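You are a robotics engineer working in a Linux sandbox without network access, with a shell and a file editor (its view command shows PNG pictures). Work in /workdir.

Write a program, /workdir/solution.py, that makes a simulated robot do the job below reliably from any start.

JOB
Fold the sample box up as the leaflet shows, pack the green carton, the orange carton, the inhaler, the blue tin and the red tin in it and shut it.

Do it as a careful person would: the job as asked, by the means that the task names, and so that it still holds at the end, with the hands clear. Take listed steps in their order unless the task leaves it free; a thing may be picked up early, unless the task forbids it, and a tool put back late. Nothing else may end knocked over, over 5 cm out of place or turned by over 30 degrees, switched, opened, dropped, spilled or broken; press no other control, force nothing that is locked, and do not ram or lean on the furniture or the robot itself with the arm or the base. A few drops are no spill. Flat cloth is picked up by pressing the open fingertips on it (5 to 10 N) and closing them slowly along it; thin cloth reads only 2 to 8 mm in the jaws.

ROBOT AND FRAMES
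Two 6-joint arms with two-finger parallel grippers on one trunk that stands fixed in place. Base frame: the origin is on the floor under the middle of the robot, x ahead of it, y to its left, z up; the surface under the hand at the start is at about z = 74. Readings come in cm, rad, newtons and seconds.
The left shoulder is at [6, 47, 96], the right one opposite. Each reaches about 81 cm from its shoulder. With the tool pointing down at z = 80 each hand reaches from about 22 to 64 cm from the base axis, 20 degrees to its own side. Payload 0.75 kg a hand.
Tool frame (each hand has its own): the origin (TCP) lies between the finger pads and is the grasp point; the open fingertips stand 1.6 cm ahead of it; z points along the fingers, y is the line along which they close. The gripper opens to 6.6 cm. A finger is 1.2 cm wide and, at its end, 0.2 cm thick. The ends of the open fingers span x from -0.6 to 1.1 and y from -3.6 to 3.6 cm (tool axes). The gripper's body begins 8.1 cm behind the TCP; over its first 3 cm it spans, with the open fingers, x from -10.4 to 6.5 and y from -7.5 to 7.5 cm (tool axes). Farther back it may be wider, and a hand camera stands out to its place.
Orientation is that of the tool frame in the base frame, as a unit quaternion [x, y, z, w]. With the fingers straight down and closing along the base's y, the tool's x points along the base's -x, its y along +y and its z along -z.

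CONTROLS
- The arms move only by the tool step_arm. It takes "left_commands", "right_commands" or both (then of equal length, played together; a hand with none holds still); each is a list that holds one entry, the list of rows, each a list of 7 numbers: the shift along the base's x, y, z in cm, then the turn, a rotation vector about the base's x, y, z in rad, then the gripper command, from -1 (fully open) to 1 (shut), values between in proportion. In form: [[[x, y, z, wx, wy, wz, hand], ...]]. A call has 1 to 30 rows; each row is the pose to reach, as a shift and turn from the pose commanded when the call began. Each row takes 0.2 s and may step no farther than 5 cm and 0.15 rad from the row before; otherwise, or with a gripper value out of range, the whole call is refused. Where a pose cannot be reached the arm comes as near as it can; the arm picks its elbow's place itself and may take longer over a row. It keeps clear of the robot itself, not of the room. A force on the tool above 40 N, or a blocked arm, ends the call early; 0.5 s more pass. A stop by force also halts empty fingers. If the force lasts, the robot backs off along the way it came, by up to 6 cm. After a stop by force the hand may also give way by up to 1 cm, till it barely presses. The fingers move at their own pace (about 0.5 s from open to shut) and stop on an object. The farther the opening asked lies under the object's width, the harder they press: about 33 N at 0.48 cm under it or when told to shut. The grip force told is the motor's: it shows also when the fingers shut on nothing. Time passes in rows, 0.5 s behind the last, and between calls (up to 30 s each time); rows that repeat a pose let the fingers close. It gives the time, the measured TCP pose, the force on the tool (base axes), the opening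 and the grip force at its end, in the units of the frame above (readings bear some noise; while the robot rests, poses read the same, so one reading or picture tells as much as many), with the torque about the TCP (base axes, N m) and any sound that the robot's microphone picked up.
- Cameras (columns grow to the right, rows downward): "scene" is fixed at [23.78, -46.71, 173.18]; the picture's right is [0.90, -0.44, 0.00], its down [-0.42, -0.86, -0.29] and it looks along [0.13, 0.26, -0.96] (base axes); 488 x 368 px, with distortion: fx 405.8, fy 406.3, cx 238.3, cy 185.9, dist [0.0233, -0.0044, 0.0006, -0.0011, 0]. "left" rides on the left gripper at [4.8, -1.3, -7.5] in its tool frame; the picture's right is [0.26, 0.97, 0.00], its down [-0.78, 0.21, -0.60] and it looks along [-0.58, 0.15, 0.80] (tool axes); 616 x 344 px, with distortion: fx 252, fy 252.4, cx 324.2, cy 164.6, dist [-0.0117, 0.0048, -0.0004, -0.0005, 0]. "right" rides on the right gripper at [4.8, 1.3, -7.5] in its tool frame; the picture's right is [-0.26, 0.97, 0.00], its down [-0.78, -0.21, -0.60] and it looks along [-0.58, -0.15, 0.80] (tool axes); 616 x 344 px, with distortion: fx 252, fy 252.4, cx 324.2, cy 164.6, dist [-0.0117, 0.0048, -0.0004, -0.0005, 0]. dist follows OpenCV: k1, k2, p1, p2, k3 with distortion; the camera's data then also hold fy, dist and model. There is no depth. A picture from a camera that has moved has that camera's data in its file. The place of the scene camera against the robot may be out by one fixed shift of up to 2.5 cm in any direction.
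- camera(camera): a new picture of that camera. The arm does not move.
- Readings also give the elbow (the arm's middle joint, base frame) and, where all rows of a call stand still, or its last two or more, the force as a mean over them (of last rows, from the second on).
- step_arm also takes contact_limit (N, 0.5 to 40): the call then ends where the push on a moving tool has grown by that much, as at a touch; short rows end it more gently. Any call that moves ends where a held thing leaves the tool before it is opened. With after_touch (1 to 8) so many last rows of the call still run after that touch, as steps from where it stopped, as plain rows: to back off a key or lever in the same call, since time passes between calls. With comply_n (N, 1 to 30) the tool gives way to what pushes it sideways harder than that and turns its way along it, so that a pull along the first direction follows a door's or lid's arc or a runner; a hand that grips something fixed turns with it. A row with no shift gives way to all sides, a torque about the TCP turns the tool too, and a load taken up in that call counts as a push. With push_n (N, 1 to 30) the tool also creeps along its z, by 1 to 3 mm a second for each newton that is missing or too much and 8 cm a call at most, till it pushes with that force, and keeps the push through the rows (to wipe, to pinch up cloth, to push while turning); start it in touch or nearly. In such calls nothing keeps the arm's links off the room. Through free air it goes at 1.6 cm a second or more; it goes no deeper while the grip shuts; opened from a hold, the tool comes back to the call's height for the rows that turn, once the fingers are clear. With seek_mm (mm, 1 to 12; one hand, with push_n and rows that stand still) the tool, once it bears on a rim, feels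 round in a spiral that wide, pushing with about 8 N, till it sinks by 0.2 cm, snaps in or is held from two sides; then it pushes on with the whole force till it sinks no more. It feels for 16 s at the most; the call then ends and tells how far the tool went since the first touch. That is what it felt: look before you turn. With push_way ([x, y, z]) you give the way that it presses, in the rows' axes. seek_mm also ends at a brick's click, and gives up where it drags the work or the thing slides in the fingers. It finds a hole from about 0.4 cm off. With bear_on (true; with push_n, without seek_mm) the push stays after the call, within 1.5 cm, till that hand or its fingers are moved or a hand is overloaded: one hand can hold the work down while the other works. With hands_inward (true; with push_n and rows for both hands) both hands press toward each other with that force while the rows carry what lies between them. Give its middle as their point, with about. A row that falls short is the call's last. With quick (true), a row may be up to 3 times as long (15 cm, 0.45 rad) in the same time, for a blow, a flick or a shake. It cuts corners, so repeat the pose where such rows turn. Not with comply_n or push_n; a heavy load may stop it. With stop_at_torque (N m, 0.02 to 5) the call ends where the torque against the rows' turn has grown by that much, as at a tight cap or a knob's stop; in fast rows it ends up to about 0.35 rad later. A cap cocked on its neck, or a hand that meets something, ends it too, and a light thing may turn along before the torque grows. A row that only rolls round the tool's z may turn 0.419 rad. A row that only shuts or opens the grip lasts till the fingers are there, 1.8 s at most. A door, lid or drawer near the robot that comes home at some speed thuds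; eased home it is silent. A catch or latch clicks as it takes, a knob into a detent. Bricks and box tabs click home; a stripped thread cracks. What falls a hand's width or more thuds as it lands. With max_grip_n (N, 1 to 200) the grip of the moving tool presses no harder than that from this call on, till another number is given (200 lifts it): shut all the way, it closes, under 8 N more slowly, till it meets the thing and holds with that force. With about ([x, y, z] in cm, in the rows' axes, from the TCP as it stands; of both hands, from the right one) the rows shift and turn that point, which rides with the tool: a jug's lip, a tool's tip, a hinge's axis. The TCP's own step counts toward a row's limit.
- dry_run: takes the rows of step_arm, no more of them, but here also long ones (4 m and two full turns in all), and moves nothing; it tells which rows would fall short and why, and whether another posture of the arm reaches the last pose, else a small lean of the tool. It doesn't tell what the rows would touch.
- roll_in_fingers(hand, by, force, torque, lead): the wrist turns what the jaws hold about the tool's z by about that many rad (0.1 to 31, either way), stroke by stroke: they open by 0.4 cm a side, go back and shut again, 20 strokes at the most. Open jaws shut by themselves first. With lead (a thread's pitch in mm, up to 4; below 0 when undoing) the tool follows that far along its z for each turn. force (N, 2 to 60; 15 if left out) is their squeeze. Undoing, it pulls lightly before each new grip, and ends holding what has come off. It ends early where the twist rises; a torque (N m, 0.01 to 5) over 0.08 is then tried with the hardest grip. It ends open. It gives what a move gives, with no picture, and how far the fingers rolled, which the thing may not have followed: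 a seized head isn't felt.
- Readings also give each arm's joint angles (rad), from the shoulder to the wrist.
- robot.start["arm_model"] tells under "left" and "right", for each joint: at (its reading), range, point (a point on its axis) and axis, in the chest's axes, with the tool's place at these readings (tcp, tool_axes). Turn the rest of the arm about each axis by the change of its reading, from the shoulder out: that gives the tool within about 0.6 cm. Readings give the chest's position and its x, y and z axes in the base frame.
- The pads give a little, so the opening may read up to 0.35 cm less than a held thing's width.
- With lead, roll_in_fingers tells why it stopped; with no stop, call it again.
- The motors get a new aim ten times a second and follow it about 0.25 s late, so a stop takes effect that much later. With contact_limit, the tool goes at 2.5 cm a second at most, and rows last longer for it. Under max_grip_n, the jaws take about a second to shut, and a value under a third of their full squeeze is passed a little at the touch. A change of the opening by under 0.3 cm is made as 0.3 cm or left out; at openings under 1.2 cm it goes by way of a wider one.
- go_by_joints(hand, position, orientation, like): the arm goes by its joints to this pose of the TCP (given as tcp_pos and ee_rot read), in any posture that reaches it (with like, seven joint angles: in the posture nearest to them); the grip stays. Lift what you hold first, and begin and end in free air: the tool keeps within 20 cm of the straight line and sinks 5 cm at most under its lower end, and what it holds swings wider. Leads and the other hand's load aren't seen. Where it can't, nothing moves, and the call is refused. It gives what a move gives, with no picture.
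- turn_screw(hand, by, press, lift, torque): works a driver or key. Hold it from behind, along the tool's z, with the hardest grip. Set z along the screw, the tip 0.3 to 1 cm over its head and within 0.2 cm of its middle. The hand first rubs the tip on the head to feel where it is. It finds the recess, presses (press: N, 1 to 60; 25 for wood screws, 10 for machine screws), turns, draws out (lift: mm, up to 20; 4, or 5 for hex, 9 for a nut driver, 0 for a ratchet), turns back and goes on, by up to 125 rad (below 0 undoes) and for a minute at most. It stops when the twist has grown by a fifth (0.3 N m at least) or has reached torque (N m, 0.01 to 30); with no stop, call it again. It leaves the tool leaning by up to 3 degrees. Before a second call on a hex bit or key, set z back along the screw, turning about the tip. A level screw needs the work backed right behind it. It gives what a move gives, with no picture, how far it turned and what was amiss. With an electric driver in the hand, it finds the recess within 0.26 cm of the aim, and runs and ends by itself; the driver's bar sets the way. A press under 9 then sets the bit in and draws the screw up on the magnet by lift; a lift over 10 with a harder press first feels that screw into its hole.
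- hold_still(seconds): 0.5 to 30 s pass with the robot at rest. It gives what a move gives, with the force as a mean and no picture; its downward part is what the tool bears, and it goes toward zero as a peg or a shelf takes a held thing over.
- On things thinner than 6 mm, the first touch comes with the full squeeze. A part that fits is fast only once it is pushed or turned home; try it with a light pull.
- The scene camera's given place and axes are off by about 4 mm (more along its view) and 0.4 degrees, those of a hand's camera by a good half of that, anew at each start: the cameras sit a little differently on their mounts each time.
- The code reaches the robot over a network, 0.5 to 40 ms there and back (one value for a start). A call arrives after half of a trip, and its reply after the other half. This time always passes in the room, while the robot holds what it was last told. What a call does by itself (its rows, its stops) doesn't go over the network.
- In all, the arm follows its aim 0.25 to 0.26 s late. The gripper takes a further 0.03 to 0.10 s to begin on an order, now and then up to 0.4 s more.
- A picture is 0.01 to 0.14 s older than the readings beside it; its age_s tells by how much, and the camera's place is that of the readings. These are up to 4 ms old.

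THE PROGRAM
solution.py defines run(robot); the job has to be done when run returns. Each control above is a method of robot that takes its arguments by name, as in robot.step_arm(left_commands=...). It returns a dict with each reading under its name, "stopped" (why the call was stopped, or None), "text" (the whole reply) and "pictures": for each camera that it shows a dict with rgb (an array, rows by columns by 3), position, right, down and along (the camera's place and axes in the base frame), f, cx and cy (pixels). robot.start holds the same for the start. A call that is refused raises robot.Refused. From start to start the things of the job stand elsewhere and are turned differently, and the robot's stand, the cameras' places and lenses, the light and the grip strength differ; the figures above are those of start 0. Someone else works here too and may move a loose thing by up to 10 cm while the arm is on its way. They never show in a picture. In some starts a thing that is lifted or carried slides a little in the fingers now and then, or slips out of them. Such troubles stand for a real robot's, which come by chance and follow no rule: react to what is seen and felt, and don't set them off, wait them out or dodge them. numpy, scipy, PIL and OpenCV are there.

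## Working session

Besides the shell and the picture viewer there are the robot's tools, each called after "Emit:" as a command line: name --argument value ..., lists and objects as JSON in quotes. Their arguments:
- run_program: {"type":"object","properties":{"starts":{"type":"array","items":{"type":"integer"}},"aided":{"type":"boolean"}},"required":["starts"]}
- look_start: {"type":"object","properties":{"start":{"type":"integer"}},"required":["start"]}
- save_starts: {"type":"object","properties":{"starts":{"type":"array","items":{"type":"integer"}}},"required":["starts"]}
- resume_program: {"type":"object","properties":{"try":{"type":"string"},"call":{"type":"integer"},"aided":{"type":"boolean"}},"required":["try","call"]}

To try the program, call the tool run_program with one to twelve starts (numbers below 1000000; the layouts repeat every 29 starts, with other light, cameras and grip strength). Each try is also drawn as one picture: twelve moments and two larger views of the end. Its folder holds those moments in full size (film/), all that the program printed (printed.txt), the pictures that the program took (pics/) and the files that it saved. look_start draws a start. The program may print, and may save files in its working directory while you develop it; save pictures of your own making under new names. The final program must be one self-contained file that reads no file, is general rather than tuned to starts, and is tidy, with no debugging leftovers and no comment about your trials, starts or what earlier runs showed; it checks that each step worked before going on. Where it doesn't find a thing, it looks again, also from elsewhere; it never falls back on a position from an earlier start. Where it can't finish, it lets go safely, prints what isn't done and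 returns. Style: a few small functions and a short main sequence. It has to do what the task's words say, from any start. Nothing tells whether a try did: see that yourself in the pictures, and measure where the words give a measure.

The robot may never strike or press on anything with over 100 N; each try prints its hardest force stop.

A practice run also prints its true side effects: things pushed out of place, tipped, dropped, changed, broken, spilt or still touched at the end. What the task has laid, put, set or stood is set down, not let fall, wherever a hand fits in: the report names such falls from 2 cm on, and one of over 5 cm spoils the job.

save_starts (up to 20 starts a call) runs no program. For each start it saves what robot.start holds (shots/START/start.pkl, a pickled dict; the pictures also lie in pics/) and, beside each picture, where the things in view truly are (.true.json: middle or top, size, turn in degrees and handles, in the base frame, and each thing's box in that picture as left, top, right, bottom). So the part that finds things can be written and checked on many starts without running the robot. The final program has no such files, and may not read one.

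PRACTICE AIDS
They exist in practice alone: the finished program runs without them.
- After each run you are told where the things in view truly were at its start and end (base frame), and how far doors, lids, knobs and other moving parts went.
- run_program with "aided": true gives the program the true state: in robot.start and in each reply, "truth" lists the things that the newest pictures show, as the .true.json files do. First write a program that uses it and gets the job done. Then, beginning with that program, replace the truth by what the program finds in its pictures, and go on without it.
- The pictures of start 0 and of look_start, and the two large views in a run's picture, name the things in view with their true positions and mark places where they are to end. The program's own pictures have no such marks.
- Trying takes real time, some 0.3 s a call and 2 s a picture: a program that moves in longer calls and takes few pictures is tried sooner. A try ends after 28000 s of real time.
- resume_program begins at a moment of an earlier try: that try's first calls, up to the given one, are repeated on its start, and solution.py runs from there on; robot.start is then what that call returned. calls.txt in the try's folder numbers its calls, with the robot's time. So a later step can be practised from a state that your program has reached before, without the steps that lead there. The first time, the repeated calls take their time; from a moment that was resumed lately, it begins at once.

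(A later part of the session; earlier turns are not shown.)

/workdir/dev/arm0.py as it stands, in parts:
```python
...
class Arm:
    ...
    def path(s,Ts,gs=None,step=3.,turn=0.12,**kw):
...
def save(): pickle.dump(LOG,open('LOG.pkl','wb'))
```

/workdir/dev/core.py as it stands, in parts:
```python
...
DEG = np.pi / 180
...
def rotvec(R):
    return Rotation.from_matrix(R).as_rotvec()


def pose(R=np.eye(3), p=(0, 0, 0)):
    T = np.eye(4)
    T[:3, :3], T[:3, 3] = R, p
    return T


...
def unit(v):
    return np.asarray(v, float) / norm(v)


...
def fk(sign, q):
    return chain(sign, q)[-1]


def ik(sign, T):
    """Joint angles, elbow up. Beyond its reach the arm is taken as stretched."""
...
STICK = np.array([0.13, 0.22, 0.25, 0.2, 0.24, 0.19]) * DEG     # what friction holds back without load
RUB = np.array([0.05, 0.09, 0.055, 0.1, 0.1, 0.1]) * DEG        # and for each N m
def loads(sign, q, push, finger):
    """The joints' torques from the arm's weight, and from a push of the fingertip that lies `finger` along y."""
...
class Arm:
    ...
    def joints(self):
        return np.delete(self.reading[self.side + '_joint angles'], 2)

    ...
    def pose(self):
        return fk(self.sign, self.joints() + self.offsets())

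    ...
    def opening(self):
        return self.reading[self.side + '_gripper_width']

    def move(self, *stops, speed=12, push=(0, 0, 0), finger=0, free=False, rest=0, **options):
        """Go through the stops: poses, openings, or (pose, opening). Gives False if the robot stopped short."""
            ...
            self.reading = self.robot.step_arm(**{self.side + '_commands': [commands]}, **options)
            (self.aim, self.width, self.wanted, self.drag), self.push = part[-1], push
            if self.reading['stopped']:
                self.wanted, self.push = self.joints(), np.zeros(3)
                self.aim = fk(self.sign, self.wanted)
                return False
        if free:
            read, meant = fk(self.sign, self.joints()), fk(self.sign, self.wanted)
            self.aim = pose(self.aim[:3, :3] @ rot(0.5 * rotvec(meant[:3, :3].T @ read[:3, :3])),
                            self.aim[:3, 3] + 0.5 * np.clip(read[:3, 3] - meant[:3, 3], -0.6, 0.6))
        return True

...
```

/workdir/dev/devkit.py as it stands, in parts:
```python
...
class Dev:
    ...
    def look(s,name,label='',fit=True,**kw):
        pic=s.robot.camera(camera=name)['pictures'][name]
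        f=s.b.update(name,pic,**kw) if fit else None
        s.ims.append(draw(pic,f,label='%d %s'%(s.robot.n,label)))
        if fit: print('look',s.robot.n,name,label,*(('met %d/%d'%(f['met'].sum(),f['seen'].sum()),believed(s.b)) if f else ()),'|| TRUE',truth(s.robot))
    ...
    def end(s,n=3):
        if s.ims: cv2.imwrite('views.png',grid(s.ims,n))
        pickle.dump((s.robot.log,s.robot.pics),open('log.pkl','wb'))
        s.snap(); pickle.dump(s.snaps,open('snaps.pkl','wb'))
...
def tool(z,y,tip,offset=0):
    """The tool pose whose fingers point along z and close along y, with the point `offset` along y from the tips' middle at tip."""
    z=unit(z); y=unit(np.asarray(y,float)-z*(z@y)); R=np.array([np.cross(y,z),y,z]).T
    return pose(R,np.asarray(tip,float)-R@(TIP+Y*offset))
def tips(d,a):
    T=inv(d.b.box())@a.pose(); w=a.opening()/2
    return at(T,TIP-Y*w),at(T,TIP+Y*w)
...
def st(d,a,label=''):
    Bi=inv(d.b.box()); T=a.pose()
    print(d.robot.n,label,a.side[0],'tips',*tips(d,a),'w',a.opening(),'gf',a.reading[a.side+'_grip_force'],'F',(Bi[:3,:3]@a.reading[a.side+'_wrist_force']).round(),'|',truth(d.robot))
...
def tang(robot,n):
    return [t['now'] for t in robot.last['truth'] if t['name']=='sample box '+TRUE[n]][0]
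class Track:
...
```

Emit:
resume_program --try "026_start5" --call 35 --aided true

```text
start 5: the program ran to its end; ended at 69 s after 10 calls; force stops 0; side effects: ws box left side is still touched; picture: runs/031_start5/film.png
truly, at the start (base frame, cm): sample box middle [37.1, -15.0, 74.1], turned -174.0 degrees; green carton middle [53.1, 24.6, 75.8], turned -61.0 degrees; sample box inside top [37.1, -15.2, 74.3], turned -174.0 degrees; orange carton middle [47.3, 21.4, 75.8], turned -61.0 degrees; inhaler middle [41.5, 17.7, 75.8], turned -61.0 degrees; blue tin middle [33.6, 18.1, 75.8], turned -61.0 degrees; red tin middle [37.1, 11.6, 75.8], turned -61.0 degrees; sample box front wall middle [36.0, -5.5, 74.1], turned to -0.0 degrees (shut 90.0, open 0.0); sample box wall top middle [35.7, -2.7, 74.1], turned to -0.0 degrees (shut 90.0, open 0.0); sample box inner wall middle [35.4, 0.0, 74.1], turned to 0.0 degrees (shut 90.0, open 0.0); sample box right front ear middle [24.5, -6.6, 74.1], turned to -0.0 degrees (shut 90.0, open 0.0); sample box right side middle [25.5, -16.3, 74.1], turned to 0.0 degrees (shut 90.0, open 0.0); sample box left front ear middle [47.5, -4.1, 74.1], turned to -0.0 degrees (shut 90.0, open 0.0); sample box left side middle [48.6, -13.8, 74.1], turned to 0.0 degrees (shut 90.0, open 0.0); sample box back wall middle [38.2, -24.6, 74.1], turned to -0.0 degrees (shut 90.0, open 0.0); sample box right back ear middle [26.6, -25.8, 74.1], turned to 0.0 degrees (shut 90.0, open 0.0)
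truly, at the end (base frame, cm): sample box middle [35.9, -15.4, 74.1], turned -175.0 degrees; green carton middle [53.1, 24.6, 75.8], turned -61.0 degrees; sample box inside top [35.9, -15.6, 74.3], turned -175.0 degrees; orange carton middle [47.3, 21.4, 75.8], turned -61.0 degrees; inhaler middle [41.5, 17.7, 75.8], turned -61.0 degrees; blue tin middle [33.6, 18.1, 75.8], turned -61.0 degrees; red tin middle [37.1, 11.6, 75.8], turned -61.0 degrees; sample box left side middle [47.4, -14.3, 74.1], turned to -0.1 degrees (shut 90.0, open 0.0); sample box left front ear middle [46.5, -4.6, 74.2], turned to 0.5 degrees (shut 90.0, open 0.0); sample box left back ear middle [48.3, -23.8, 74.2], turned to 1.0 degrees (shut 90.0, open 0.0); sample board middle [43.6, 19.4, 74.4], turned -61.0 degrees; sample box inner wall middle [34.4, -0.3, 74.2], turned to -0.0 degrees (shut 90.0, open 0.0); sample box front wall middle [34.9, -5.8, 74.2], turned to 0.1 degrees (shut 90.0, open 0.0); sample box back wall middle [36.8, -25.0, 74.1], turned to 0.0 degrees (shut 90.0, open 0.0); sample box wall top middle [34.7, -3.0, 74.2], turned to -0.0 degrees (shut 90.0, open 0.0); sample box left lid wing middle [48.1, -33.3, 74.2], turned to 0.0 degrees (shut 90.0, open 0.0)
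truly, parts that move: sample box front wall turns from 90 (shut) to 0 (open) degrees: -0 at the start, -0 to 0.1 on the way, 0.1 at the end; sample box wall top turns from 90 (shut) to 0 (open) degrees: -0 at the start, -0 to -0 on the way, -0 at the end; sample box inner wall turns from 90 (shut) to 0 (open) degrees: 0 at the start, 0 to 0 on the way, -0 at the end; sample box right front ear turns from 90 (shut) to 0 (open) degrees: -0 at the start, -0 to -0 on the way, -0 at the end; sample box right side turns from 90 (shut) to 0 (open) degrees: 0 at the start, 0 to 0 on the way, 0 at the end; sample box left front ear turns from 90 (shut) to 0 (open) degrees: -0 at the start, -0 to 0.5 on the way, 0.5 at the end; sample box left side turns from 90 (shut) to 0 (open) degrees: 0 at the start, -0.3 to 0 on the way, -0.1 at the end; sample box back wall turns from 90 (shut) to 0 (open) degrees: -0 at the start, -0 to -0 on the way, 0 at the end
resumed at 35
39 touch My 0.00 phi -2.5 r tips [14.   -0.01  0.25] [ 7.46 -0.04  0.53] w 6.55 gf 0.0 F [-10.  -6.   9.] | box [37.2, -15.0, 74.1] 6 tilt 0 | 
40 push My -0.81 phi -1.5 r tips [14.07 -0.09  0.22] [ 7.62 -0.11  0.38] w 6.45 gf 0.0 F [-3. -2. 31.] | box [37.3, -14.8, 74.2] 6 tilt 0 | FS=-0.3 FFE=0.3 FBE=0.8
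41 shut My -0.28 phi -0.3 r tips [13.28 -0.12  0.23] [12.24 -0.13  0.23] w 1.04 gf 11.3 F [ 3.  0. 26.] | box [36.4, -15.3, 74.1] 6 tilt 0 | FFE=0.5 FBE=1.0
42 5 My 0.15 phi 5.0 r tips [12.35 -0.19  0.31] [12.35 -0.19  0.31] w 0.0 gf 21.1 F [ 5.  4. 32.] | box [36.5, -15.2, 74.1] 6 tilt 0 | FFE=0.5 FBE=1.0
43 20 My -0.09 phi 20.3 r tips [12.31 -0.19  0.33] [12.31 -0.19  0.33] w 0.0 gf 21.8 F [15.  9. 23.] | box [36.2, -15.3, 74.1] 6 tilt 0 | FFE=0.5 FBE=1.0
44 38 My -0.29 phi 38.0 r tips [12.28  0.02  0.41] [12.28  0.02  0.41] w 0.0 gf 21.1 F [13.  9. 21.] | box [35.9, -15.4, 74.1] 5 tilt 0 | FFE=0.5 FBE=1.0
```

```bash
cd /workdir/dev; cat > t12.py <<'EOF'
from devkit import *
import sys
for run in sys.argv[1:]:
    S=pickle.load(open('../runs/%s/snaps.pkl'%run,'rb'))
    for n,s in sorted(S.items()):
        R=s['R']; r=R['reading']
        if n<33 or s['t']<0 or n>41: continue
        q=np.delete(r['right_joint angles'],2); qc=ik(1,R['aim'])
        print(n,'q',(q/DEG).round(1),'dq',((qc-q)/DEG).round(2),'drag',R['drag'].round(0),'want-q',((R['wanted']-q)/DEG).round(2),'F',np.round(r['right_wrist_force']))
EOF
python3 t12.py 031_start5 029_start5| cut -c1-260; ls *.pkl; python3 -c "
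import pickle
for f in ('D.pkl','D2.pkl'):
    D=pickle.load(open(f,'rb')); print(f,type(D),len(D)); print(D[0] if isinstance(D,list) else list(D)[:3])
" | cut -c1-600
```

```text
33 q [ 24.2 -11.3 117.4   1.1  76.5  23.7] dq [-0.12 -1.08 -0.7  -0.2   0.    0.16] drag [-1. -1. -1. -1.  1.  1.] want-q [ 0.02 -0.11  0.49 -0.02 -0.5  -0.06] F [ 2.  1. -4.]
34 q [ 37.   49.3  55.8   3.1  80.8 -60.7] dq [ 0.07 -0.14 -1.29 -0.01  0.55 -0.3 ] drag [ 1.  1. -1. -0.  1. -1.] want-q [-0.12  0.26 -0.73  0.05  0.55 -0.22] F [-10.  -8.  -0.]
35 q [ 37.   55.   57.7   3.4  73.3 -61.4] dq [-0.09 -0.25 -0.2   0.15 -0.09 -0.08] drag [-0.  1.  1.  1. -1. -1.] want-q [-0.12  0.03 -0.31 -0.16  0.24  0.23] F [2. 1. 2.]
37 q [ 37.3  52.1  59.8   2.   72.5 -60. ] dq [ 0.18 -2.54  0.5  -0.1  -0.6   0.02] drag [ 1. -1.  1. -1. -1.  1.] want-q [ 0.1  -0.53  1.11  0.17 -0.74 -0.34] F [12. 10. -5.]
38 q [ 37.5  53.1  61.6   2.2  69.5 -60.5] dq [ 0.09 -0.21 -0.27  0.18 -0.04 -0.12] drag [ 1.  1.  1.  1. -1. -1.] want-q [-0.08  0.1  -0.45  0.01  0.35  0.13] F [-4. -2.  2.]
39 q [ 37.5  53.9  61.4   2.3  69.4 -60.7] dq [ 0.05  0.07 -0.3   0.1  -0.81  0.09] drag [ 1.  1.  1.  1. -1. -1.] want-q [-0.08  0.34 -0.26 -0.1  -0.58  0.28] F [-10.  -7.   9.]
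40 q [ 37.7  53.9  61.6   1.6  68.4 -60. ] dq [-0.18  2.56  0.64  0.08 -0.42 -0.59] drag [ 1.  1.  1. -1. -1. -1.] want-q [-0.31  0.34 -0.43  0.59  0.39 -0.4 ] F [-3. -2. 31.]
41 q [ 36.9  54.3  60.9   1.3  67.5 -61.3] dq [0.63 2.16 1.33 0.37 0.49 0.73] drag [ 1.  1.  1. -1. -1. -1.] want-q [ 0.5  -0.06  0.26  0.88  1.31  0.91] F [ 3.  1. 26.]
33 q [ 24.2 -11.3 117.4   1.1  76.5  23.7] dq [-0.12 -1.08 -0.7  -0.2   0.    0.16] drag [-1. -1. -1. -1.  1.  1.] want-q [ 0.02 -0.11  0.49 -0.02 -0.5  -0.06] F [ 2.  1. -4.]
34 q [ 37.   49.3  55.8   3.1  80.8 -60.7] dq [ 0.07 -0.14 -1.29 -0.01  0.55 -0.3 ] drag [ 1.  1. -1. -0.  1. -1.] want-q [-0.12  0.26 -0.73  0.05  0.55 -0.22] F [-10.  -8.  -0.]
35 q [ 37.   55.   57.7   3.4  73.3 -61.4] dq [-0.09 -0.25 -0.2   0.15 -0.09 -0.08] drag [-0.  1.  1.  1. -1. -1.] want-q [-0.12  0.03 -0.31 -0.16  0.24  0.23] F [2. 1. 2.]
37 q [ 37.3  53.2  60.6   2.1  70.4 -60.1] dq [ 0.18 -2.39  0.21 -0.15 -0.4   0.06] drag [ 1. -1.  1. -1. -1.  1.] want-q [ 0.1  -0.21  0.51  0.06 -0.35 -0.26] F [12. 10. -4.]
38 q [ 37.4  54.2  61.1   2.   69.  -60.3] dq [ 0.11 -0.22  0.04  0.02 -0.4   0.02] drag [ 1.  1.  1. -1. -1.  1.] want-q [-0.02  0.05  0.09  0.19 -0.18 -0.12] F [1. 1. 2.]
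39 q [ 37.4  54.3  61.2   2.   68.7 -60.7] dq [ 0.11 -0.33 -0.07  0.02 -0.12  0.42] drag [ 1.  1.  1. -1. -1.  1.] want-q [-0.02 -0.06 -0.03  0.19  0.1   0.28] F [-4. -4. 12.]
40 q [ 37.4  54.3  61.2   2.   68.7 -60.7] dq [ 0.11 -0.33 -0.07  0.02 -0.12  0.42] drag [ 1.  1.  1. -1. -1.  1.] want-q [-0.02 -0.06 -0.03  0.19  0.1   0.28] F [-4. -5. 11.]
41 q [ 37.4  54.3  61.1   2.   68.6 -60.9] dq [ 0.11 -0.33  0.04  0.02 -0.    0.65] drag [ 1.  1.  1. -1. -1.  1.] want-q [-0.02 -0.06  0.09  0.19  0.22  0.51] F [-8. -6. 21.]
D.pkl
D2.pkl
D.pkl <class 'list'> 108
('007_start3', 'right', array([[ -0.75964497,   0.55628917,  -0.33687072,  35.68700746],
       [  0.63489799,   0.7465636 ,  -0.19886508, -13.44886245],
       [  0.14086892,  -0.3649454 ,  -0.92031016,  84.84427497],
       [  0.        ,   0.        ,   0.        ,   1.        ]]), {'stopped': None, 'text': "t: 3.3\nleft_tcp_pos: [32.24, 31.93, 105.04]\nleft_ee_rot: [0.002, 1.0, 0.0, -0.002]\nleft_wrist_force: [6.4, -5.2, 3.5]\nleft_moment: [0.18, 0.14, -0.02]\nleft_gripper_width: 6.6\nleft_grip_force: 0.0\nleft_joint angles: [0.52, -0.183, 0.0, 1.808, 0.003, 1.522, 0.517]\nleft_elbow: [6.29, 46.82, 126.59]\nright_tcp_pos: [35.55, -13.57, 85.1]\nright_ee_rot: [0.319, 0.927, -0.155, -0.122]\nright_wrist_force: [-7.8, -7.2, -0.3]\nright_moment: [0.11, -0.22, 0.01]\nright_gripper_width: 6.6\nright_grip_force
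        [ 40,  39,  37],
        [ 36,  34,  34],
        ...,
        [157, 131, 100],
        [159, 132,  99],
        [161, 133, 101]],

       [[ 42,  39,  37],
        [ 38,  38,  36],
        [ 36,  36,  34],
        ...,
        [161, 135, 103],
        [158, 131,  98],
        [161, 133, 101]],

       [[ 43,  38,  38],
        [ 39,  35,  36],
        [ 39,  37,  37],
        ...,
        [159, 132, 101],
        [160, 133, 102],
        [160, 133, 101]],

       ...,

       [[ 45,  43,  45],
        [ 44,  42,  44],
        [ 44,  41,  43],
        ...,
        [ 26,  21,  21],
        [ 26,  24,  24],
        [ 27,  28,  24]],

       [[ 44,  42,  43],
        [ 43,  39,  42],
        [ 42,  39,  43],
        ...,
        [ 28,  22,  21],
        [ 30,  26,  25],
        [ 27,  26,  22]],

       [[ 41,  36,  39],
        [ 37,  34,  35],
        [ 34,  32,  32],
        ...,
        [ 30,  25,  24],
        [ 30,  24,  25],
        [ 24,  21,  20]]], shape=(344, 616, 3), dtype=uint8)}, array([[  0.93358043,  -0.35836795,   0.        ,  34.4       ],
       [  0.35836795,   0.93358043,   0.        , -15.5       ],
       [  0.        ,   0.        ,   1.        ,  74.        ],
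       [  0.        ,   0.        ,   0.        ,   1.        ]]), array([[ 0.90515249,  0.40362238, -0.13337149,  3.16067889],
       [ 0.22188505, -0.71622759, -0.66165328,  7.31481114],
       [-0.36258241,  0.56930397, -0.73785295, 17.63702048],
       [ 0.        ,  0.        ,  0.        ,  1.        ]]), np.float64(0.9193548387096774))
D2.pkl <class 'list'> 108
('007_start3', 'right', array([[ -0.75964497,   0.55628917,  -0.33687072,  35.68700746],
       [  0.63489799,   0.7465636 ,  -0.19886508, -13.44886245],
       [  0.14086892,  -0.3649454 ,  -0.92031016,  84.84427497],
       [  0.        ,   0.        ,   0.        ,   1.        ]]), {'stopped': None, 'text': "t: 3.3\nleft_tcp_pos: [32.24, 31.93, 105.04]\nleft_ee_rot: [0.002, 1.0, 0.0, -0.002]\nleft_wrist_force: [6.4, -5.2, 3.5]\nleft_moment: [0.18, 0.14, -0.02]\nleft_gripper_width: 6.6\nleft_grip_force: 0.0\nleft_joint angles: [0.52, -0.183, 0.0, 1.808, 0.003, 1.522, 0.517]\nleft_elbow: [6.29, 46.82, 126.59]\nright_tcp_pos: [35.55, -13.57, 85.1]\nright_ee_rot: [0.319, 0.927, -0.155, -0.122]\nright_wrist_force: [-7.8, -7.2, -0.3]\nright_moment: [0.11, -0.22, 0.01]\nright_gripper_width: 6.6\nright_grip_force
        [ 40,  39,  37],
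        [ 36,  34,  34],
        ...,
        [157, 131, 100],
        [159, 132,  99],
        [161, 133, 101]],

       [[ 42,  39,  37],
        [ 38,  38,  36],
        [ 36,  36,  34],
        ...,
        [161, 135, 103],
        [158, 131,  98],
        [161, 133, 101]],

       [[ 43,  38,  38],
        [ 39,  35,  36],
        [ 39,  37,  37],
        ...,
        [159, 132, 101],
        [160, 133, 102],
        [160, 133, 101]],

       ...,

       [[ 45,  43,  45],
        [ 44,  42,  44],
        [ 44,  41,  43],
        ...,
        [ 26,  21,  21],
        [ 26,  24,  24],
        [ 27,  28,  24]],

       [[ 44,  42,  43],
        [ 43,  39,  42],
        [ 42,  39,  43],
        ...,
        [ 28,  22,  21],
        [ 30,  26,  25],
        [ 27,  26,  22]],

       [[ 41,  36,  39],
        [ 37,  34,  35],
        [ 34,  32,  32],
        ...,
        [ 30,  25,  24],
        [ 30,  24,  25],
        [ 24,  21,  20]]], shape=(344, 616, 3), dtype=uint8)}, array([[  0.93358043,  -0.35836795,   0.        ,  34.4       ],
       [  0.35836795,   0.93358043,   0.        , -15.5       ],
       [  0.        ,   0.        ,   1.        ,  74.        ],
       [  0.        ,   0.        ,   0.        ,   1.        ]]), array([[ 0.90502344,  0.40387779, -0.13347401,  3.16271672],
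       [ 0.22192934, -0.71603494, -0.66184692,  7.3103958 ],
       [-0.36287732,  0.56936517, -0.73766073, 17.62932354],
       [ 0.        ,  0.        ,  0.        ,  1.        ]]), np.float64(0.9294605809128631), array([[ 3.60903593e+06,  5.61419404e+05, -1.82567261e+05,
         1.76494867e+04, -1.05516099e+05,  3.43015127e+04],
       [ 5.61419404e+05,  2.96489927e+06,  2.13222287e+05,
         9.75822026e+04, -2.25353192e+04,  1.47711819e+04],
       [-1.82567261e+05,  2.13222287e+05,  4.22776805e+05,
         1.03309019e+04,  4.52758884e+03,  4.88583254e+03],
       [ 1.76494867e+04,  9.75822026e+04,  1.03309019e+04,
         3.35582994e+03, -7.87503477e+02,  5.25762840e+02],
       [-1.05516099e+05, -2.25353192e+04,  4.52758884e+03,
        -7.87503477e+02,  3.38197306e+03, -1.01193728e+03],
       [ 3.43015127e+04,  1.47711819e+04,  4.88583254e+03,
         5.25762840e+02, -1.01193728e+03,  9.00846877e+02]]))
```

```bash
cd /workdir; cat > solution.py <<'EOF'
import sys; sys.path.insert(0,'/workdir/dev')
from devkit import *
def run(robot):
    d=Dev(robot,'027_start5'); R,L=d.R,d.L; tr=Track(d); B=tr()
    rng=np.random.default_rng(0); out=[]
    for T in (B@tool(-Z,-X,(5,0,12)),B@tool(unit([0.3,0.5,-1]),-X,(-5,0,14))):
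        R.move(T,free=True); aim=R.aim; q0=ik(1,aim); q=q0.copy()
        for k in range(130):
            dq=rng.choice([0,0,0.3,0.6,1,2,3],6)*rng.choice([-1,1],6)*DEG*np.array([0.6,1.2,1,1,1,1])
            dq[np.abs(q+dq-q0)>4.5*DEG]*=-1
            n=rng.choice([1,4]); rows=[]
            for f in np.arange(1,n+1)/n:
                A=fk(1,q+dq*f); rows.append([*(A[:3,3]-aim[:3,3]),*rotvec(A[:3,:3]@aim[:3,:3].T),-1])
            try: R.reading=d.robot.step_arm(right_commands=[rows])
            except robot.Refused: continue
            q=q+dq; aim=A; out.append(np.r_[k,n,q,R.joints(),R.reading['right_wrist_force']])
        R.aim=aim; R.wanted=R.joints()
    np.save('out.npy',np.array(out))
    d.end()
EOF
```

```text
(no output)
```

Emit:
resume_program --try "026_start5" --call 35 --aided true

```text
start 5: the program ran to its end; ended at 321 s after 262 calls; force stops 0; side effects: none; picture: runs/032_start5/film.png
truly, at the start (base frame, cm): sample box middle [37.1, -15.0, 74.1], turned -174.0 degrees; green carton middle [53.1, 24.6, 75.8], turned -61.0 degrees; sample box inside top [37.1, -15.2, 74.3], turned -174.0 degrees; orange carton middle [47.3, 21.4, 75.8], turned -61.0 degrees; inhaler middle [41.5, 17.7, 75.8], turned -61.0 degrees; blue tin middle [33.6, 18.1, 75.8], turned -61.0 degrees; red tin middle [37.1, 11.6, 75.8], turned -61.0 degrees; sample box front wall middle [36.0, -5.5, 74.1], turned to -0.0 degrees (shut 90.0, open 0.0); sample box wall top middle [35.7, -2.7, 74.1], turned to -0.0 degrees (shut 90.0, open 0.0); sample box inner wall middle [35.4, 0.0, 74.1], turned to 0.0 degrees (shut 90.0, open 0.0); sample box right front ear middle [24.5, -6.6, 74.1], turned to -0.0 degrees (shut 90.0, open 0.0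); sample box right side middle [25.5, -16.3, 74.1], turned to 0.0 degrees (shut 90.0, open 0.0); sample box left front ear middle [47.5, -4.1, 74.1], turned to -0.0 degrees (shut 90.0, open 0.0); sample box left side middle [48.6, -13.8, 74.1], turned to 0.0 degrees (shut 90.0, open 0.0); sample box back wall middle [38.2, -24.6, 74.1], turned to -0.0 degrees (shut 90.0, open 0.0); sample box right back ear middle [26.6, -25.8, 74.1], turned to 0.0 degrees (shut 90.0, open 0.0)
truly, at the end (base frame, cm): sample box middle [37.1, -15.0, 74.1], turned -174.0 degrees; green carton middle [53.1, 24.6, 75.8], turned -61.0 degrees; sample box inside top [37.1, -15.2, 74.3], turned -174.0 degrees; orange carton middle [47.3, 21.4, 75.8], turned -61.0 degrees; inhaler middle [41.5, 17.7, 75.8], turned -61.0 degrees; blue tin middle [33.6, 18.1, 75.8], turned -61.0 degrees; red tin middle [37.1, 11.6, 75.8], turned -61.0 degrees; sample board middle [43.6, 19.4, 74.4], turned -61.0 degrees; sample box inner wall middle [35.4, 0.0, 74.1], turned to 0.0 degrees (shut 90.0, open 0.0); sample box right side middle [25.5, -16.3, 74.1], turned to 0.0 degrees (shut 90.0, open 0.0); sample box left front ear middle [47.5, -4.1, 74.1], turned to -0.0 degrees (shut 90.0, open 0.0); sample box wall top middle [35.7, -2.7, 74.1], turned to -0.0 degrees (shut 90.0, open 0.0); sample box right back ear middle [26.6, -25.8, 74.1], turned to 0.0 degrees (shut 90.0, open 0.0); sample box back wall middle [38.2, -24.6, 74.1], turned to -0.0 degrees (shut 90.0, open 0.0); sample box front wall middle [36.0, -5.5, 74.1], turned to -0.0 degrees (shut 90.0, open 0.0); sample box right front ear middle [24.5, -6.6, 74.1], turned to -0.0 degrees (shut 90.0, open 0.0)
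truly, parts that move: sample box front wall turns from 90 (shut) to 0 (open) degrees: -0 at the start, -0 to -0 on the way, -0 at the end; sample box wall top turns from 90 (shut) to 0 (open) degrees: -0 at the start, -0 to -0 on the way, -0 at the end; sample box inner wall turns from 90 (shut) to 0 (open) degrees: 0 at the start, 0 to 0 on the way, 0 at the end; sample box right front ear turns from 90 (shut) to 0 (open) degrees: -0 at the start, -0 to -0 on the way, -0 at the end; sample box right side turns from 90 (shut) to 0 (open) degrees: 0 at the start, 0 to 0 on the way, 0 at the end; sample box left front ear turns from 90 (shut) to 0 (open) degrees: -0 at the start, -0 to -0 on the way, -0 at the end; sample box left side turns from 90 (shut) to 0 (open) degrees: 0 at the start, 0 to 0 on the way, 0 at the end; sample box back wall turns from 90 (shut) to 0 (open) degrees: -0 at the start, -0 to -0 on the way, -0 at the end
resumed at 35
```

```bash
cd /workdir/dev; cat > t13.py <<'EOF'
from devkit import *
o=np.load('../runs/032_start5/out.npy'); qc=o[:,2:8]/DEG; q=o[:,8:14]/DEG
im=np.full((760,1800,3),255,np.uint8); cut=np.flatnonzero(np.diff(o[:,0])<0)[0]+1
for row,sl in enumerate((slice(1,cut),slice(cut+1,len(o)))):
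  for j in range(6):
    idx=np.arange(len(o))[sl]; mv=q[idx,j]-q[idx-1,j]; e=qc[idx,j]-q[idx,j]; c=np.median(e)
    x0,y0=150+300*j,190+380*row
    cv2.line(im,(x0-140,y0),(x0+140,y0),(200,200,200)); cv2.line(im,(x0,y0-180),(x0,y0+180),(200,200,200))
    for g in (-1,-.5,.5,1): cv2.line(im,(x0-140,int(y0-g*110)),(x0+140,int(y0-g*110)),(235,235,235))
    for m,ee,n in zip(mv,e,o[idx,1]): cv2.circle(im,(int(x0+m*40),int(y0-(ee-c)*110)),3,(255,0,0) if n==1 else (0,0,255),-1)
    p,m=e[mv>0.15],e[mv<-0.15]; print(row,j,'+ %.2f sd %.2f  - %.2f sd %.2f  half %.2f'%(p.mean(),p.std(),m.mean(),m.std(),(p.mean()-m.mean())/2),'model %.2f'%((STICK+RUB*np.abs(loads(1,q[idx[0]]*DEG,np.zeros(3),0)[0]))[j]/DEG))
cv2.imwrite('/workdir/m.png',im)
EOF
python3 t13.py
```

```text
0 0 + 0.17 sd 0.10  - -0.04 sd 0.13  half 0.10 model 0.13
0 1 + -0.22 sd 0.22  - -1.83 sd 0.16  half 0.80 model 0.90
0 2 + -0.35 sd 0.23  - -0.99 sd 0.25  half 0.32 model 0.43
0 3 + 0.25 sd 0.14  - -0.11 sd 0.16  half 0.18 model 0.20
0 4 + 0.23 sd 0.18  - -0.04 sd 0.20  half 0.14 model 0.25
0 5 + 0.02 sd 0.18  - -0.20 sd 0.17  half 0.11 model 0.19
1 0 + 0.26 sd 0.12  - 0.01 sd 0.14  half 0.12 model 0.13
1 1 + -0.08 sd 0.17  - -1.27 sd 0.15  half 0.59 model 0.64
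1 2 + 0.07 sd 0.16  - -0.72 sd 0.20  half 0.39 model 0.44
1 3 + 0.18 sd 0.35  - 0.13 sd 0.33  half 0.03 model 0.21
1 4 + -0.15 sd 0.26  - -0.50 sd 0.23  half 0.17 model 0.27
1 5 + -0.26 sd 0.43  - -0.18 sd 0.33  half -0.04 model 0.19
```

View /workdir/m.png

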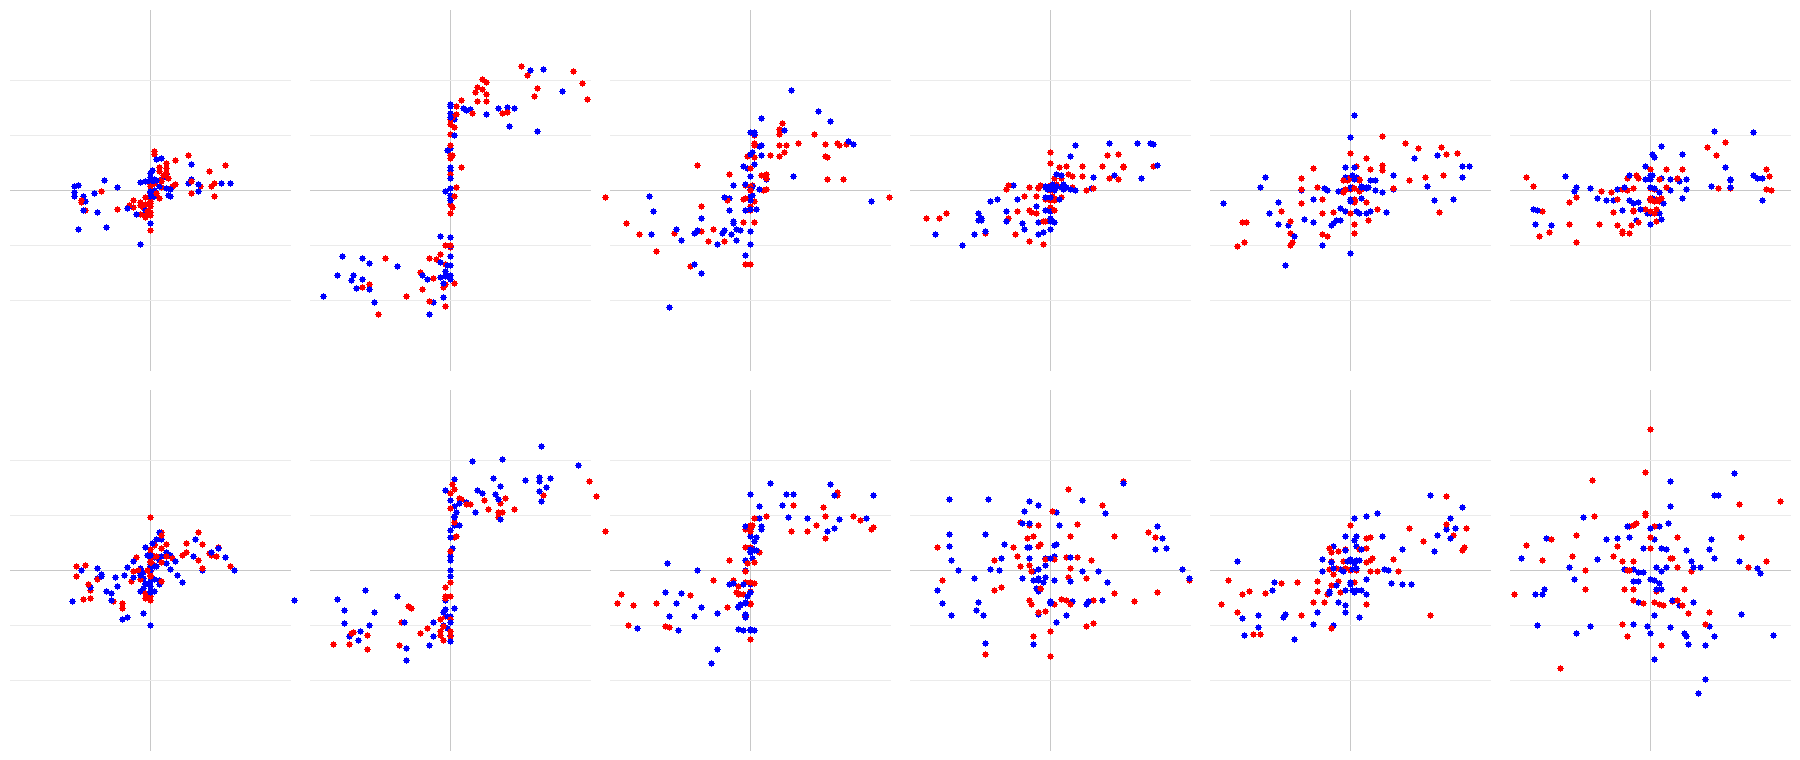

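```bash
cd /workdir/dev; cat > t13.py <<'EOF'
from devkit import *
o=np.load('../runs/032_start5/out.npy'); qc=o[:,2:8]/DEG; q=o[:,8:14]/DEG
cut=np.flatnonzero(np.diff(o[:,0])<0)[0]+1
for row,sl in enumerate((slice(1,cut),slice(cut+1,len(o)))):
  idx=np.arange(len(o))[sl]; MV=q[idx]-q[idx-1]; E=qc[idx]-q[idx]; Q=q[idx]-q[idx].mean(0); RES=np.full(E.shape,np.nan)
  for j in range(6):
    k=np.abs(MV[:,j])>0.15
    A=np.c_[np.ones(k.sum()),np.sign(MV[k,j]),MV[k,j],Q[k]]
    c=np.linalg.lstsq(A,E[k,j],rcond=None)[0]; r=E[k,j]-A@c; RES[k,j]=r
    print(row,j,k.sum(),c.round(2),'res %.2f'%r.std())
  print(np.ma.corrcoef(np.ma.masked_invalid(RES).T).data.round(1))
  print(np.round(RES[:25,2],2))
EOF
python3 t13.py
```

```text
0 0 75 [ 0.06  0.14 -0.04 -0.01  0.   -0.01 -0.01 -0.01 -0.  ] res 0.10
0 1 71 [-1.02  0.71  0.07 -0.01 -0.01  0.02 -0.03 -0.01  0.  ] res 0.18
0 2 84 [-0.65  0.32 -0.01 -0.01 -0.03  0.04  0.03  0.03  0.03] res 0.21
0 3 89 [ 0.07  0.11  0.08  0.01  0.   -0.01 -0.    0.01 -0.01] res 0.13
0 4 97 [ 0.09  0.05  0.08  0.01 -0.    0.02 -0.01 -0.01 -0.02] res 0.18
0 5 97 [-0.09  0.06  0.04 -0.02 -0.   -0.02 -0.01 -0.02 -0.  ] res 0.16
[[ 1.   0.  -0.2 -0.6  0.1  0.6]
 [ 0.   1.  -0.5 -0.1  0.5  0.1]
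 [-0.2 -0.5  1.   0.2 -0.5 -0.2]
 [-0.6 -0.1  0.2  1.  -0.1 -0.4]
 [ 0.1  0.5 -0.5 -0.1  1.  -0. ]
 [ 0.6  0.1 -0.2 -0.4 -0.   1. ]]
[ 0.06  0.03   nan  0.24  0.01  0.16   nan -0.2  -0.42 -0.07   nan   nan -0.36  0.23  0.4  -0.17   nan   nan  0.31 -0.6    nan -0.27   nan -0.33  0.1 ]
1 0 85 [ 0.13  0.15 -0.02 -0.01  0.    0.    0.02  0.01  0.  ] res 0.12
1 1 77 [-0.67  0.58  0.02  0.01 -0.01  0.01 -0.02 -0.02 -0.  ] res 0.15
1 2 75 [-0.33  0.34  0.05 -0.01  0.01 -0.02 -0.    0.    0.  ] res 0.17
1 3 111 [ 0.15 -0.03  0.05 -0.01  0.01 -0.03 -0.01 -0.03 -0.  ] res 0.33
1 4 104 [-0.32  0.04  0.12 -0.01  0.01  0.02  0.01 -0.    0.01] res 0.21
1 5 113 [-0.21 -0.13  0.09 -0.02  0.02  0.06  0.05  0.05 -0.01] res 0.34
[[ 1.  -0.2  0.1 -0.4 -0.3  0.3]
 [-0.2  1.  -0.5  0.4 -0.2 -0.1]
 [ 0.1 -0.5  1.   0.2 -0.5 -0.2]
 [-0.4  0.4  0.2  1.  -0.2 -0.7]
 [-0.3 -0.2 -0.5 -0.2  1.   0. ]
 [ 0.3 -0.1 -0.2 -0.7  0.   1. ]]
[ 0.12   nan -0.07 -0.04   nan   nan   nan   nan -0.1   0.37  0.04  0.22   nan -0.28   nan   nan   nan -0.15 -0.17   nan  0.19  0.28  0.33 -0.16   nan]
```

```bash
cd /workdir; sed -i 's/rot(0.5 \* rotvec(meant/rot(0.35 * rotvec(meant/; s/+ 0.5 \* np.clip(read\[:3, 3\] - meant\[:3, 3\], -0.6, 0.6))/+ 0.35 * np.clip(read[:3, 3] - meant[:3, 3], -0.8, 0.8))/' dev/core.py
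cat > solution.py <<'EOF'
import sys; sys.path.insert(0,'/workdir/dev')
from devkit import *
def run(robot):
    d=Dev(robot,'027_start5'); R,L=d.R,d.L; tr=Track(d); B=tr()
    def S(phi,w,z=0.3,u=8.3):
        y=np.array([np.cos(phi*DEG),0,np.sin(phi*DEG)])
        return B@tool((y[2],0,-y[0]),-y,(u,0,z),w/2)
    d.look('left',fit=False)
    def mom(): return ' My %.2f'%(inv(B)[:3,:3]@R.reading['right_moment'])[1]+' phi %.1f'%(np.arcsin(-R.pose()[2,1])/DEG)
    for k in range(4):
        B=tr(); th=tang(d.robot,'far side')
        R.move((S(-2,6.6,3),6.6),free=True); R.move(S(-2,6.6,1.3),free=True); R.move(S(-2,6.6,0.3),speed=4); tr(); st(d,R,'touch'+mom())
        P=-24*Z
        R.move(S(-2,6.6,0.3),push=P,finger=3.3); tr(); st(d,R,'push'+mom())
        R.move(0,max_grip_n=15,rest=1,push=P,finger=3.3); tr(); st(d,R,'shut'+mom())
        B=tr(); u=tips(d,R)[1][0]
        for i,phi in enumerate((5,20,38)):
            w=R.opening()
            ok=R.move((S(phi,w,u=u-0.4*(i+1)),0),speed=6,push=P,finger=w/2); B0=B; tr(); st(d,R,str(phi)+mom())
        w=R.opening()
        if w<2: break
        R.move((S(38,w,u=u-1.2),w+0.5),max_grip_n=200); R.move((S(10,6.6,2,u=u-1.5),6.6)); tr(); st(d,R,'open')
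    B=tr(); u=tips(d,R)[1][0]
    R.move(S(5,w,u=u),speed=8,push=P*0.3); tr(); st(d,R,'back')
    R.move((S(0,4,1.5,u=u-2),4),max_grip_n=200); R.move((S(0,6.6,1.5,u=u-3.3),6.6)); tr(); st(d,R,'open')
    ui=4.6
    def four(o):
        v=np.array(o)-(ui,0.3); w=norm(v); return S(np.arctan2(v[1],v[0])/DEG,w,u=ui),w
    def on(th,r): return (9.15+r*np.cos(th*DEG)+0.15*np.sin(th*DEG),0.15+r*np.sin(th*DEG)-0.15*np.cos(th*DEG))
    for top in (145,160,175):
        B=tr(); P=-22*Z
        R.move((S(15,6.6,1.2,u=ui+0.5),6.6),free=True); R.move(S(15,6.6,0.3,u=ui),speed=4); R.move(S(15,6.6,0.3,u=ui),push=P,finger=3.3); tr(); st(d,R,'down')
        way=[four(on(t,2.8)) for t in range(90,top+1,5)]
        for i in range(0,len(way),6):
            R.move(*way[i:i+6],push=P,speed=6); tr(); st(d,R,str(90+5*min(i+5,len(way)-1)))
        d.look('left',fit=False)
        R.move(*way[::-2],push=P*0.7); R.move((S(15,6.6,0.3,u=ui),6.6),push=P*0.5); R.move(S(15,6.6,1.2,u=ui+1)); tr(); st(d,R,'open')
    d.end()
EOF
```

```text
(no output)
```

Emit:
resume_program --try "026_start5" --call 35 --aided true

```text
start 5: the program ran to its end; ended at 145 s after 61 calls; force stops 1, the hardest at 40 N; side effects: none; picture: runs/033_start5/film.png
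truly, at the start (base frame, cm): sample box middle [37.1, -15.0, 74.1], turned -174.0 degrees; green carton middle [53.1, 24.6, 75.8], turned -61.0 degrees; sample box inside top [37.1, -15.2, 74.3], turned -174.0 degrees; orange carton middle [47.3, 21.4, 75.8], turned -61.0 degrees; inhaler middle [41.5, 17.7, 75.8], turned -61.0 degrees; blue tin middle [33.6, 18.1, 75.8], turned -61.0 degrees; red tin middle [37.1, 11.6, 75.8], turned -61.0 degrees; sample box front wall middle [36.0, -5.5, 74.1], turned to -0.0 degrees (shut 90.0, open 0.0); sample box wall top middle [35.7, -2.7, 74.1], turned to -0.0 degrees (shut 90.0, open 0.0); sample box inner wall middle [35.4, 0.0, 74.1], turned to 0.0 degrees (shut 90.0, open 0.0); sample box right front ear middle [24.5, -6.6, 74.1], turned to -0.0 degrees (shut 90.0, open 0.0); sample box right side middle [25.5, -16.3, 74.1], turned to 0.0 degrees (shut 90.0, open 0.0); sample box left front ear middle [47.5, -4.1, 74.1], turned to -0.0 degrees (shut 90.0, open 0.0); sample box left side middle [48.6, -13.8, 74.1], turned to 0.0 degrees (shut 90.0, open 0.0); sample box back wall middle [38.2, -24.6, 74.1], turned to -0.0 degrees (shut 90.0, open 0.0); sample box right back ear middle [26.6, -25.8, 74.1], turned to 0.0 degrees (shut 90.0, open 0.0)
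truly, at the end (base frame, cm): sample box middle [30.8, -17.3, 74.1], turned -173.0 degrees; green carton middle [53.1, 24.6, 75.8], turned -61.0 degrees; sample box inside top [30.8, -17.5, 74.3], turned -173.0 degrees; orange carton middle [47.3, 21.4, 75.8], turned -61.0 degrees; inhaler middle [41.5, 17.7, 75.8], turned -61.0 degrees; blue tin middle [33.6, 18.1, 75.8], turned -61.0 degrees; red tin middle [37.1, 11.6, 75.8], turned -61.0 degrees; sample box left side middle [40.0, -16.1, 76.6], turned to 86.7 degrees (shut 90.0, open 0.0); sample box left front ear middle [39.5, -6.4, 76.6], turned to -14.9 degrees (shut 90.0, open 0.0); sample box left back ear middle [41.9, -25.4, 76.6], turned to -15.2 degrees (shut 90.0, open 0.0); sample box front wall middle [29.5, -7.7, 74.2], turned to 0.4 degrees (shut 90.0, open 0.0); sample board middle [43.6, 19.4, 74.4], turned -61.0 degrees; sample box back wall middle [32.0, -26.8, 74.2], turned to 0.0 degrees (shut 90.0, open 0.0); sample box wall top middle [29.2, -5.0, 74.2], turned to -0.1 degrees (shut 90.0, open 0.0); sample box inner wall middle [28.8, -2.3, 74.2], turned to -0.0 degrees (shut 90.0, open 0.0); sample box left lid wing middle [43.7, -34.8, 74.2], turned to 0.0 degrees (shut 90.0, open 0.0)
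truly, parts that move: sample box front wall turns from 90 (shut) to 0 (open) degrees: -0 at the start, -0 to 0.5 on the way, 0.4 at the end; sample box wall top turns from 90 (shut) to 0 (open) degrees: -0 at the start, -0.1 to -0 on the way, -0.1 at the end; sample box inner wall turns from 90 (shut) to 0 (open) degrees: 0 at the start, 0 to 0 on the way, -0 at the end; sample box right front ear turns from 90 (shut) to 0 (open) degrees: -0 at the start, -0 to -0 on the way, -0 at the end; sample box right side turns from 90 (shut) to 0 (open) degrees: 0 at the start, 0 to 0.3 on the way, 0.3 at the end; sample box left front ear turns from 90 (shut) to 0 (open) degrees: -0 at the start, -33 to -0 on the way, -14.9 at the end; sample box left side turns from 90 (shut) to 0 (open) degrees: 0 at the start, 0 to 150.4 on the way, 86.7 at the end; sample box back wall turns from 90 (shut) to 0 (open) degrees: -0 at the start, -0 to 0.2 on the way, 0 at the end
hi 37.0 r tips [9.23 0.12 0.67] [9.05 0.12 0.54] w 0.22 gf 14.6 F [ 9.  5. 15.] | box [33.9, -16.1, 74.1] 5 tilt 0 | front=0.3 FS=126.9
65 back r tips [9.4  0.04 0.54] [9.18 0.04 0.52] w 0.22 gf 14.7 F [-4. -3. 13.] | box [33.8, -16.2, 74.1] 5 tilt 0 | front=0.3 FS=95.3
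67 open r tips [13.44  0.11  1.45] [6.84 0.15 1.46] w 6.6 gf 0.1 F [4. 1. 0.] | box [32.9, -16.5, 74.1] 6 tilt 0 | FS=65.0
70 down r tips [11.93 -0.11  2.05] [5.66 0.02 0.36] w 6.5 gf 0.1 F [ 3.  1. 23.] | box [32.0, -16.7, 74.1] 7 tilt 0 | FS=66.4
71 115 r tips [ 9.05 -0.08  2.74] [5.71 0.04 0.42] w 4.07 gf 0.0 F [ 0.  1. 26.] | box [32.0, -16.7, 74.1] 7 tilt 0 | FS=110.7 NS=0.3
72 145 r tips [7.89 0.01 1.9 ] [5.68 0.06 0.39] w 2.67 gf 0.0 F [ 2. -0. 23.] | box [32.0, -16.7, 74.1] 7 tilt 0 | FS=134.3 FFE=-0.3 FBE=-0.3 NS=0.3
76 open r tips [13.11  0.04  2.75] [6.73 0.15 1.06] w 6.6 gf 0.0 F [-0. -0. -6.] | box [31.8, -16.8, 74.1] 7 tilt 0 | FS=69.9 FFE=-0.3 FBE=-0.3
79 down r tips [11.46  0.02  2.06] [5.19 0.03 0.36] w 6.5 gf 0.0 F [ 1. -1. 24.] | box [31.4, -16.9, 74.1] 7 tilt 0 | FS=71.9 FFE=-0.3 FBE=-0.3 NS=0.3
80 115 r tips [8.59 0.03 2.76] [5.21 0.08 0.41] w 4.12 gf 0.0 F [ 4.  2. 24.] | box [31.4, -16.9, 74.1] 7 tilt 0 | FS=114.3 FFE=-0.3 FBE=-0.3 NS=0.3
81 145 r tips [7.52 0.06 1.97] [5.19 0.05 0.38] w 2.82 gf 0.1 F [ 1. -1. 24.] | box [31.4, -16.9, 74.1] 7 tilt 0 | FS=137.3 FFE=-4.8 FBE=-4.8 NS=0.3
82 160 r tips [7.49 0.06 1.57] [5.28 0.04 0.49] w 2.46 gf 8.7 F [ 2.  0. 24.] | box [31.4, -16.9, 74.1] 7 tilt 0 | FS=146.0 FFE=-20.2 FBE=-20.4 NS=0.3
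86 open r tips [12.68  0.01  2.98] [6.33 0.08 1.28] w 6.57 gf 0.1 F [-0.  0. -6.] | box [31.2, -17.0, 74.1] 7 tilt 0 | front=0.3 FS=79.7 FFE=-4.0 FBE=-4.0
89 down r tips [10.87  0.07  2.06] [4.65 0.05 0.39] w 6.45 gf 0.0 F [ 4.  3. 28.] | box [31.2, -17.0, 74.1] 7 tilt 0 | front=0.3 FS=80.1 FFE=-4.0 FBE=-4.0 NS=0.3
90 115 r tips [8.2  0.14 2.89] [4.63 0.14 0.41] w 4.34 gf 0.1 F [ 1.  1. 27.] | box [31.3, -17.0, 74.1] 7 tilt 0 | front=0.5 FS=118.6 FFE=-4.0 FBE=-4.0 NS=0.3
91 145 r tips [7.11 0.04 2.07] [4.72 0.04 0.43] w 2.9 gf 0.7 F [ 2.  1. 25.] | box [31.3, -17.0, 74.1] 7 tilt 0 | front=0.5 FS=142.9 FFE=-17.5 FBE=-17.5 NS=0.3
92 175 r tips [6.85 0.06 1.61] [4.98 0.06 1.3 ] w 1.9 gf 3.1 F [-8. -9. 37.] | box [31.3, -17.0, 74.1] 7 tilt 0 | front=0.5 FS=150.4 FFE=-33.0 FBE=-33.4 NS=0.3
96 open r tips [12.33  0.43  2.89] [5.98 0.42 1.18] w 6.58 gf 0.0 F [ 0.  1. -5.] | box [30.8, -17.3, 74.1] 7 tilt 0 | front=0.4 FS=86.7 FFE=-14.9 FBE=-15.2
```

```bash
cd /workdir; cut -c1-175 $(ls -d runs/* | tail -1)/printed.txt | head -24
```

```text
resumed at 35
39 touch My 0.20 phi -2.6 r tips [14.7  -0.04  0.01] [ 8.12 -0.05  0.31] w 6.59 gf 0.0 F [-5. -3.  7.] | box [37.1, -15.0, 74.1] 6 tilt 0 | 
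40 push My 1.39 phi -2.1 r tips [14.8   0.04  0.06] [ 8.21 -0.02  0.3 ] w 6.6 gf 0.2 F [ 6.  3. 34.] | box [37.1, -15.0, 74.1] 6 tilt 0 | 
41 shut My 1.12 phi -2.6 r tips [14.18  0.01 -0.  ] [ 8.16 -0.05  0.27] w 6.03 gf 16.1 F [-7. -3. 33.] | box [37.2, -15.0, 74.1] 6 tilt 0 | 
42 5 My 1.07 phi 5.4 r tips [14.19  0.06  0.9 ] [8.23 0.01 0.34] w 5.99 gf 14.4 F [10.  5. 28.] | box [37.2, -15.0, 74.1] 6 tilt 0 | FS=9.9
43 20 My 0.56 phi 20.3 r tips [13.63 -0.02  2.33] [ 8.18 -0.05  0.31] w 5.82 gf 13.9 F [16.  9. 22.] | box [37.1, -15.0, 74.1] 6 tilt 0 | FS=29.0
  ! 44 stopped in row 4 (right hand): the force on the tool passed its limit at 40 N (the readings are from after the stop); the commanded pose is now the measured one []
44 38 My -0.11 phi 28.7 r tips [13.65 -0.03  3.25] [ 8.81 -0.03  0.6 ] w 5.51 gf 0.1 F [-4. -6.  2.] | box [36.4, -15.2, 74.1] 6 tilt 0 | FS=12.8
46 open r tips [14.3   0.46  3.92] [8.05 0.44 2.75] w 6.36 gf 0.0 F [-8. -6.  3.] | box [36.4, -15.2, 74.1] 6 tilt 0 | FS=12.8
49 touch My 0.26 phi -1.9 r tips [14.99  0.25  0.47] [8.63 0.28 0.68] w 6.36 gf 0.0 F [1. 1. 3.] | box [36.4, -15.2, 74.1] 6 tilt 0 | FS=12.8
50 push My 1.09 phi -1.8 r tips [14.88  0.02  0.1 ] [8.48 0.06 0.3 ] w 6.4 gf 1.1 F [ 6.  5. 26.] | box [36.4, -15.2, 74.1] 6 tilt 0 | FS=12.8
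51 shut My 0.98 phi -2.2 r tips [13.97  0.06  0.02] [8.48 0.07 0.23] w 5.5 gf 12.6 F [ 2.  1. 29.] | box [36.5, -15.2, 74.1] 6 tilt 0 | FS=13.6
52 5 My 0.74 phi 5.4 r tips [13.89  0.07  0.79] [8.5  0.09 0.28] w 5.42 gf 15.0 F [11.  7. 23.] | box [36.5, -15.2, 74.1] 6 tilt 0 | FS=22.9
53 20 My 0.27 phi 20.0 r tips [13.74  0.03  1.9 ] [9.55 0.06 0.37] w 4.46 gf 15.8 F [ 9.  6. 17.] | box [35.5, -15.5, 74.1] 5 tilt 0 | front=0.3 FS=35.7
54 38 My 0.22 phi 38.1 r tips [12.99  0.11  3.24] [9.5  0.13 0.51] w 4.43 gf 15.2 F [12.  7. 18.] | box [35.2, -15.6, 74.1] 5 tilt 0 | front=0.3 FS=53.7
56 open r tips [15.68  0.46  3.55] [9.22 0.48 2.34] w 6.57 gf 0.1 F [-8. -5.  2.] | box [34.6, -15.8, 74.1] 5 tilt 0 | FS=23.8
59 touch My 0.28 phi -1.9 r tips [14.89  0.12  0.22] [8.32 0.15 0.44] w 6.57 gf 0.1 F [2. 1. 3.] | box [34.6, -15.8, 74.1] 5 tilt 0 | FS=23.8
60 push My 0.67 phi -1.9 r tips [14.91  0.04  0.12] [8.34 0.07 0.33] w 6.58 gf 0.0 F [-5. -4. 26.] | box [34.6, -15.8, 74.1] 5 tilt 0 | FS=23.8
61 shut My 1.03 phi -2.5 r tips [13.54  0.05 -0.01] [8.26 0.02 0.22] w 5.29 gf 15.3 F [-2.  0. 32.] | box [34.8, -15.7, 74.1] 6 tilt 0 | FS=24.1
62 5 My 0.81 phi 5.2 r tips [13.41  0.04  0.75] [8.31 0.02 0.29] w 5.12 gf 15.3 F [ 7.  4. 27.] | box [34.8, -15.7, 74.1] 6 tilt 0 | FS=35.8
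63 20 My 0.32 phi 19.4 r tips [10.65  0.01  1.11] [8.37 0.02 0.31] w 2.42 gf 0.1 F [ 3.  2. 24.] | box [34.8, -15.7, 74.1] 6 tilt 0 | FS=88.4
64 38 My -0.03 phi 37.0 r tips [9.23 0.12 0.67] [9.05 0.12 0.54] w 0.22 gf 14.6 F [ 9.  5. 15.] | box [33.9, -16.1, 74.1] 5 tilt 0 | front=0.3 FS=126.9
65 back r tips [9.4  0.04 0.54] [9.18 0.04 0.52] w 0.22 gf 14.7 F [-4. -3. 13.] | box [33.8, -16.2, 74.1] 5 tilt 0 | front=0.3 FS=95.3
67 open r tips [13.44  0.11  1.45] [6.84 0.15 1.46] w 6.6 gf 0.1 F [4. 1. 0.] | box [32.9, -16.5, 74.1] 6 tilt 0 | FS=65.0
```

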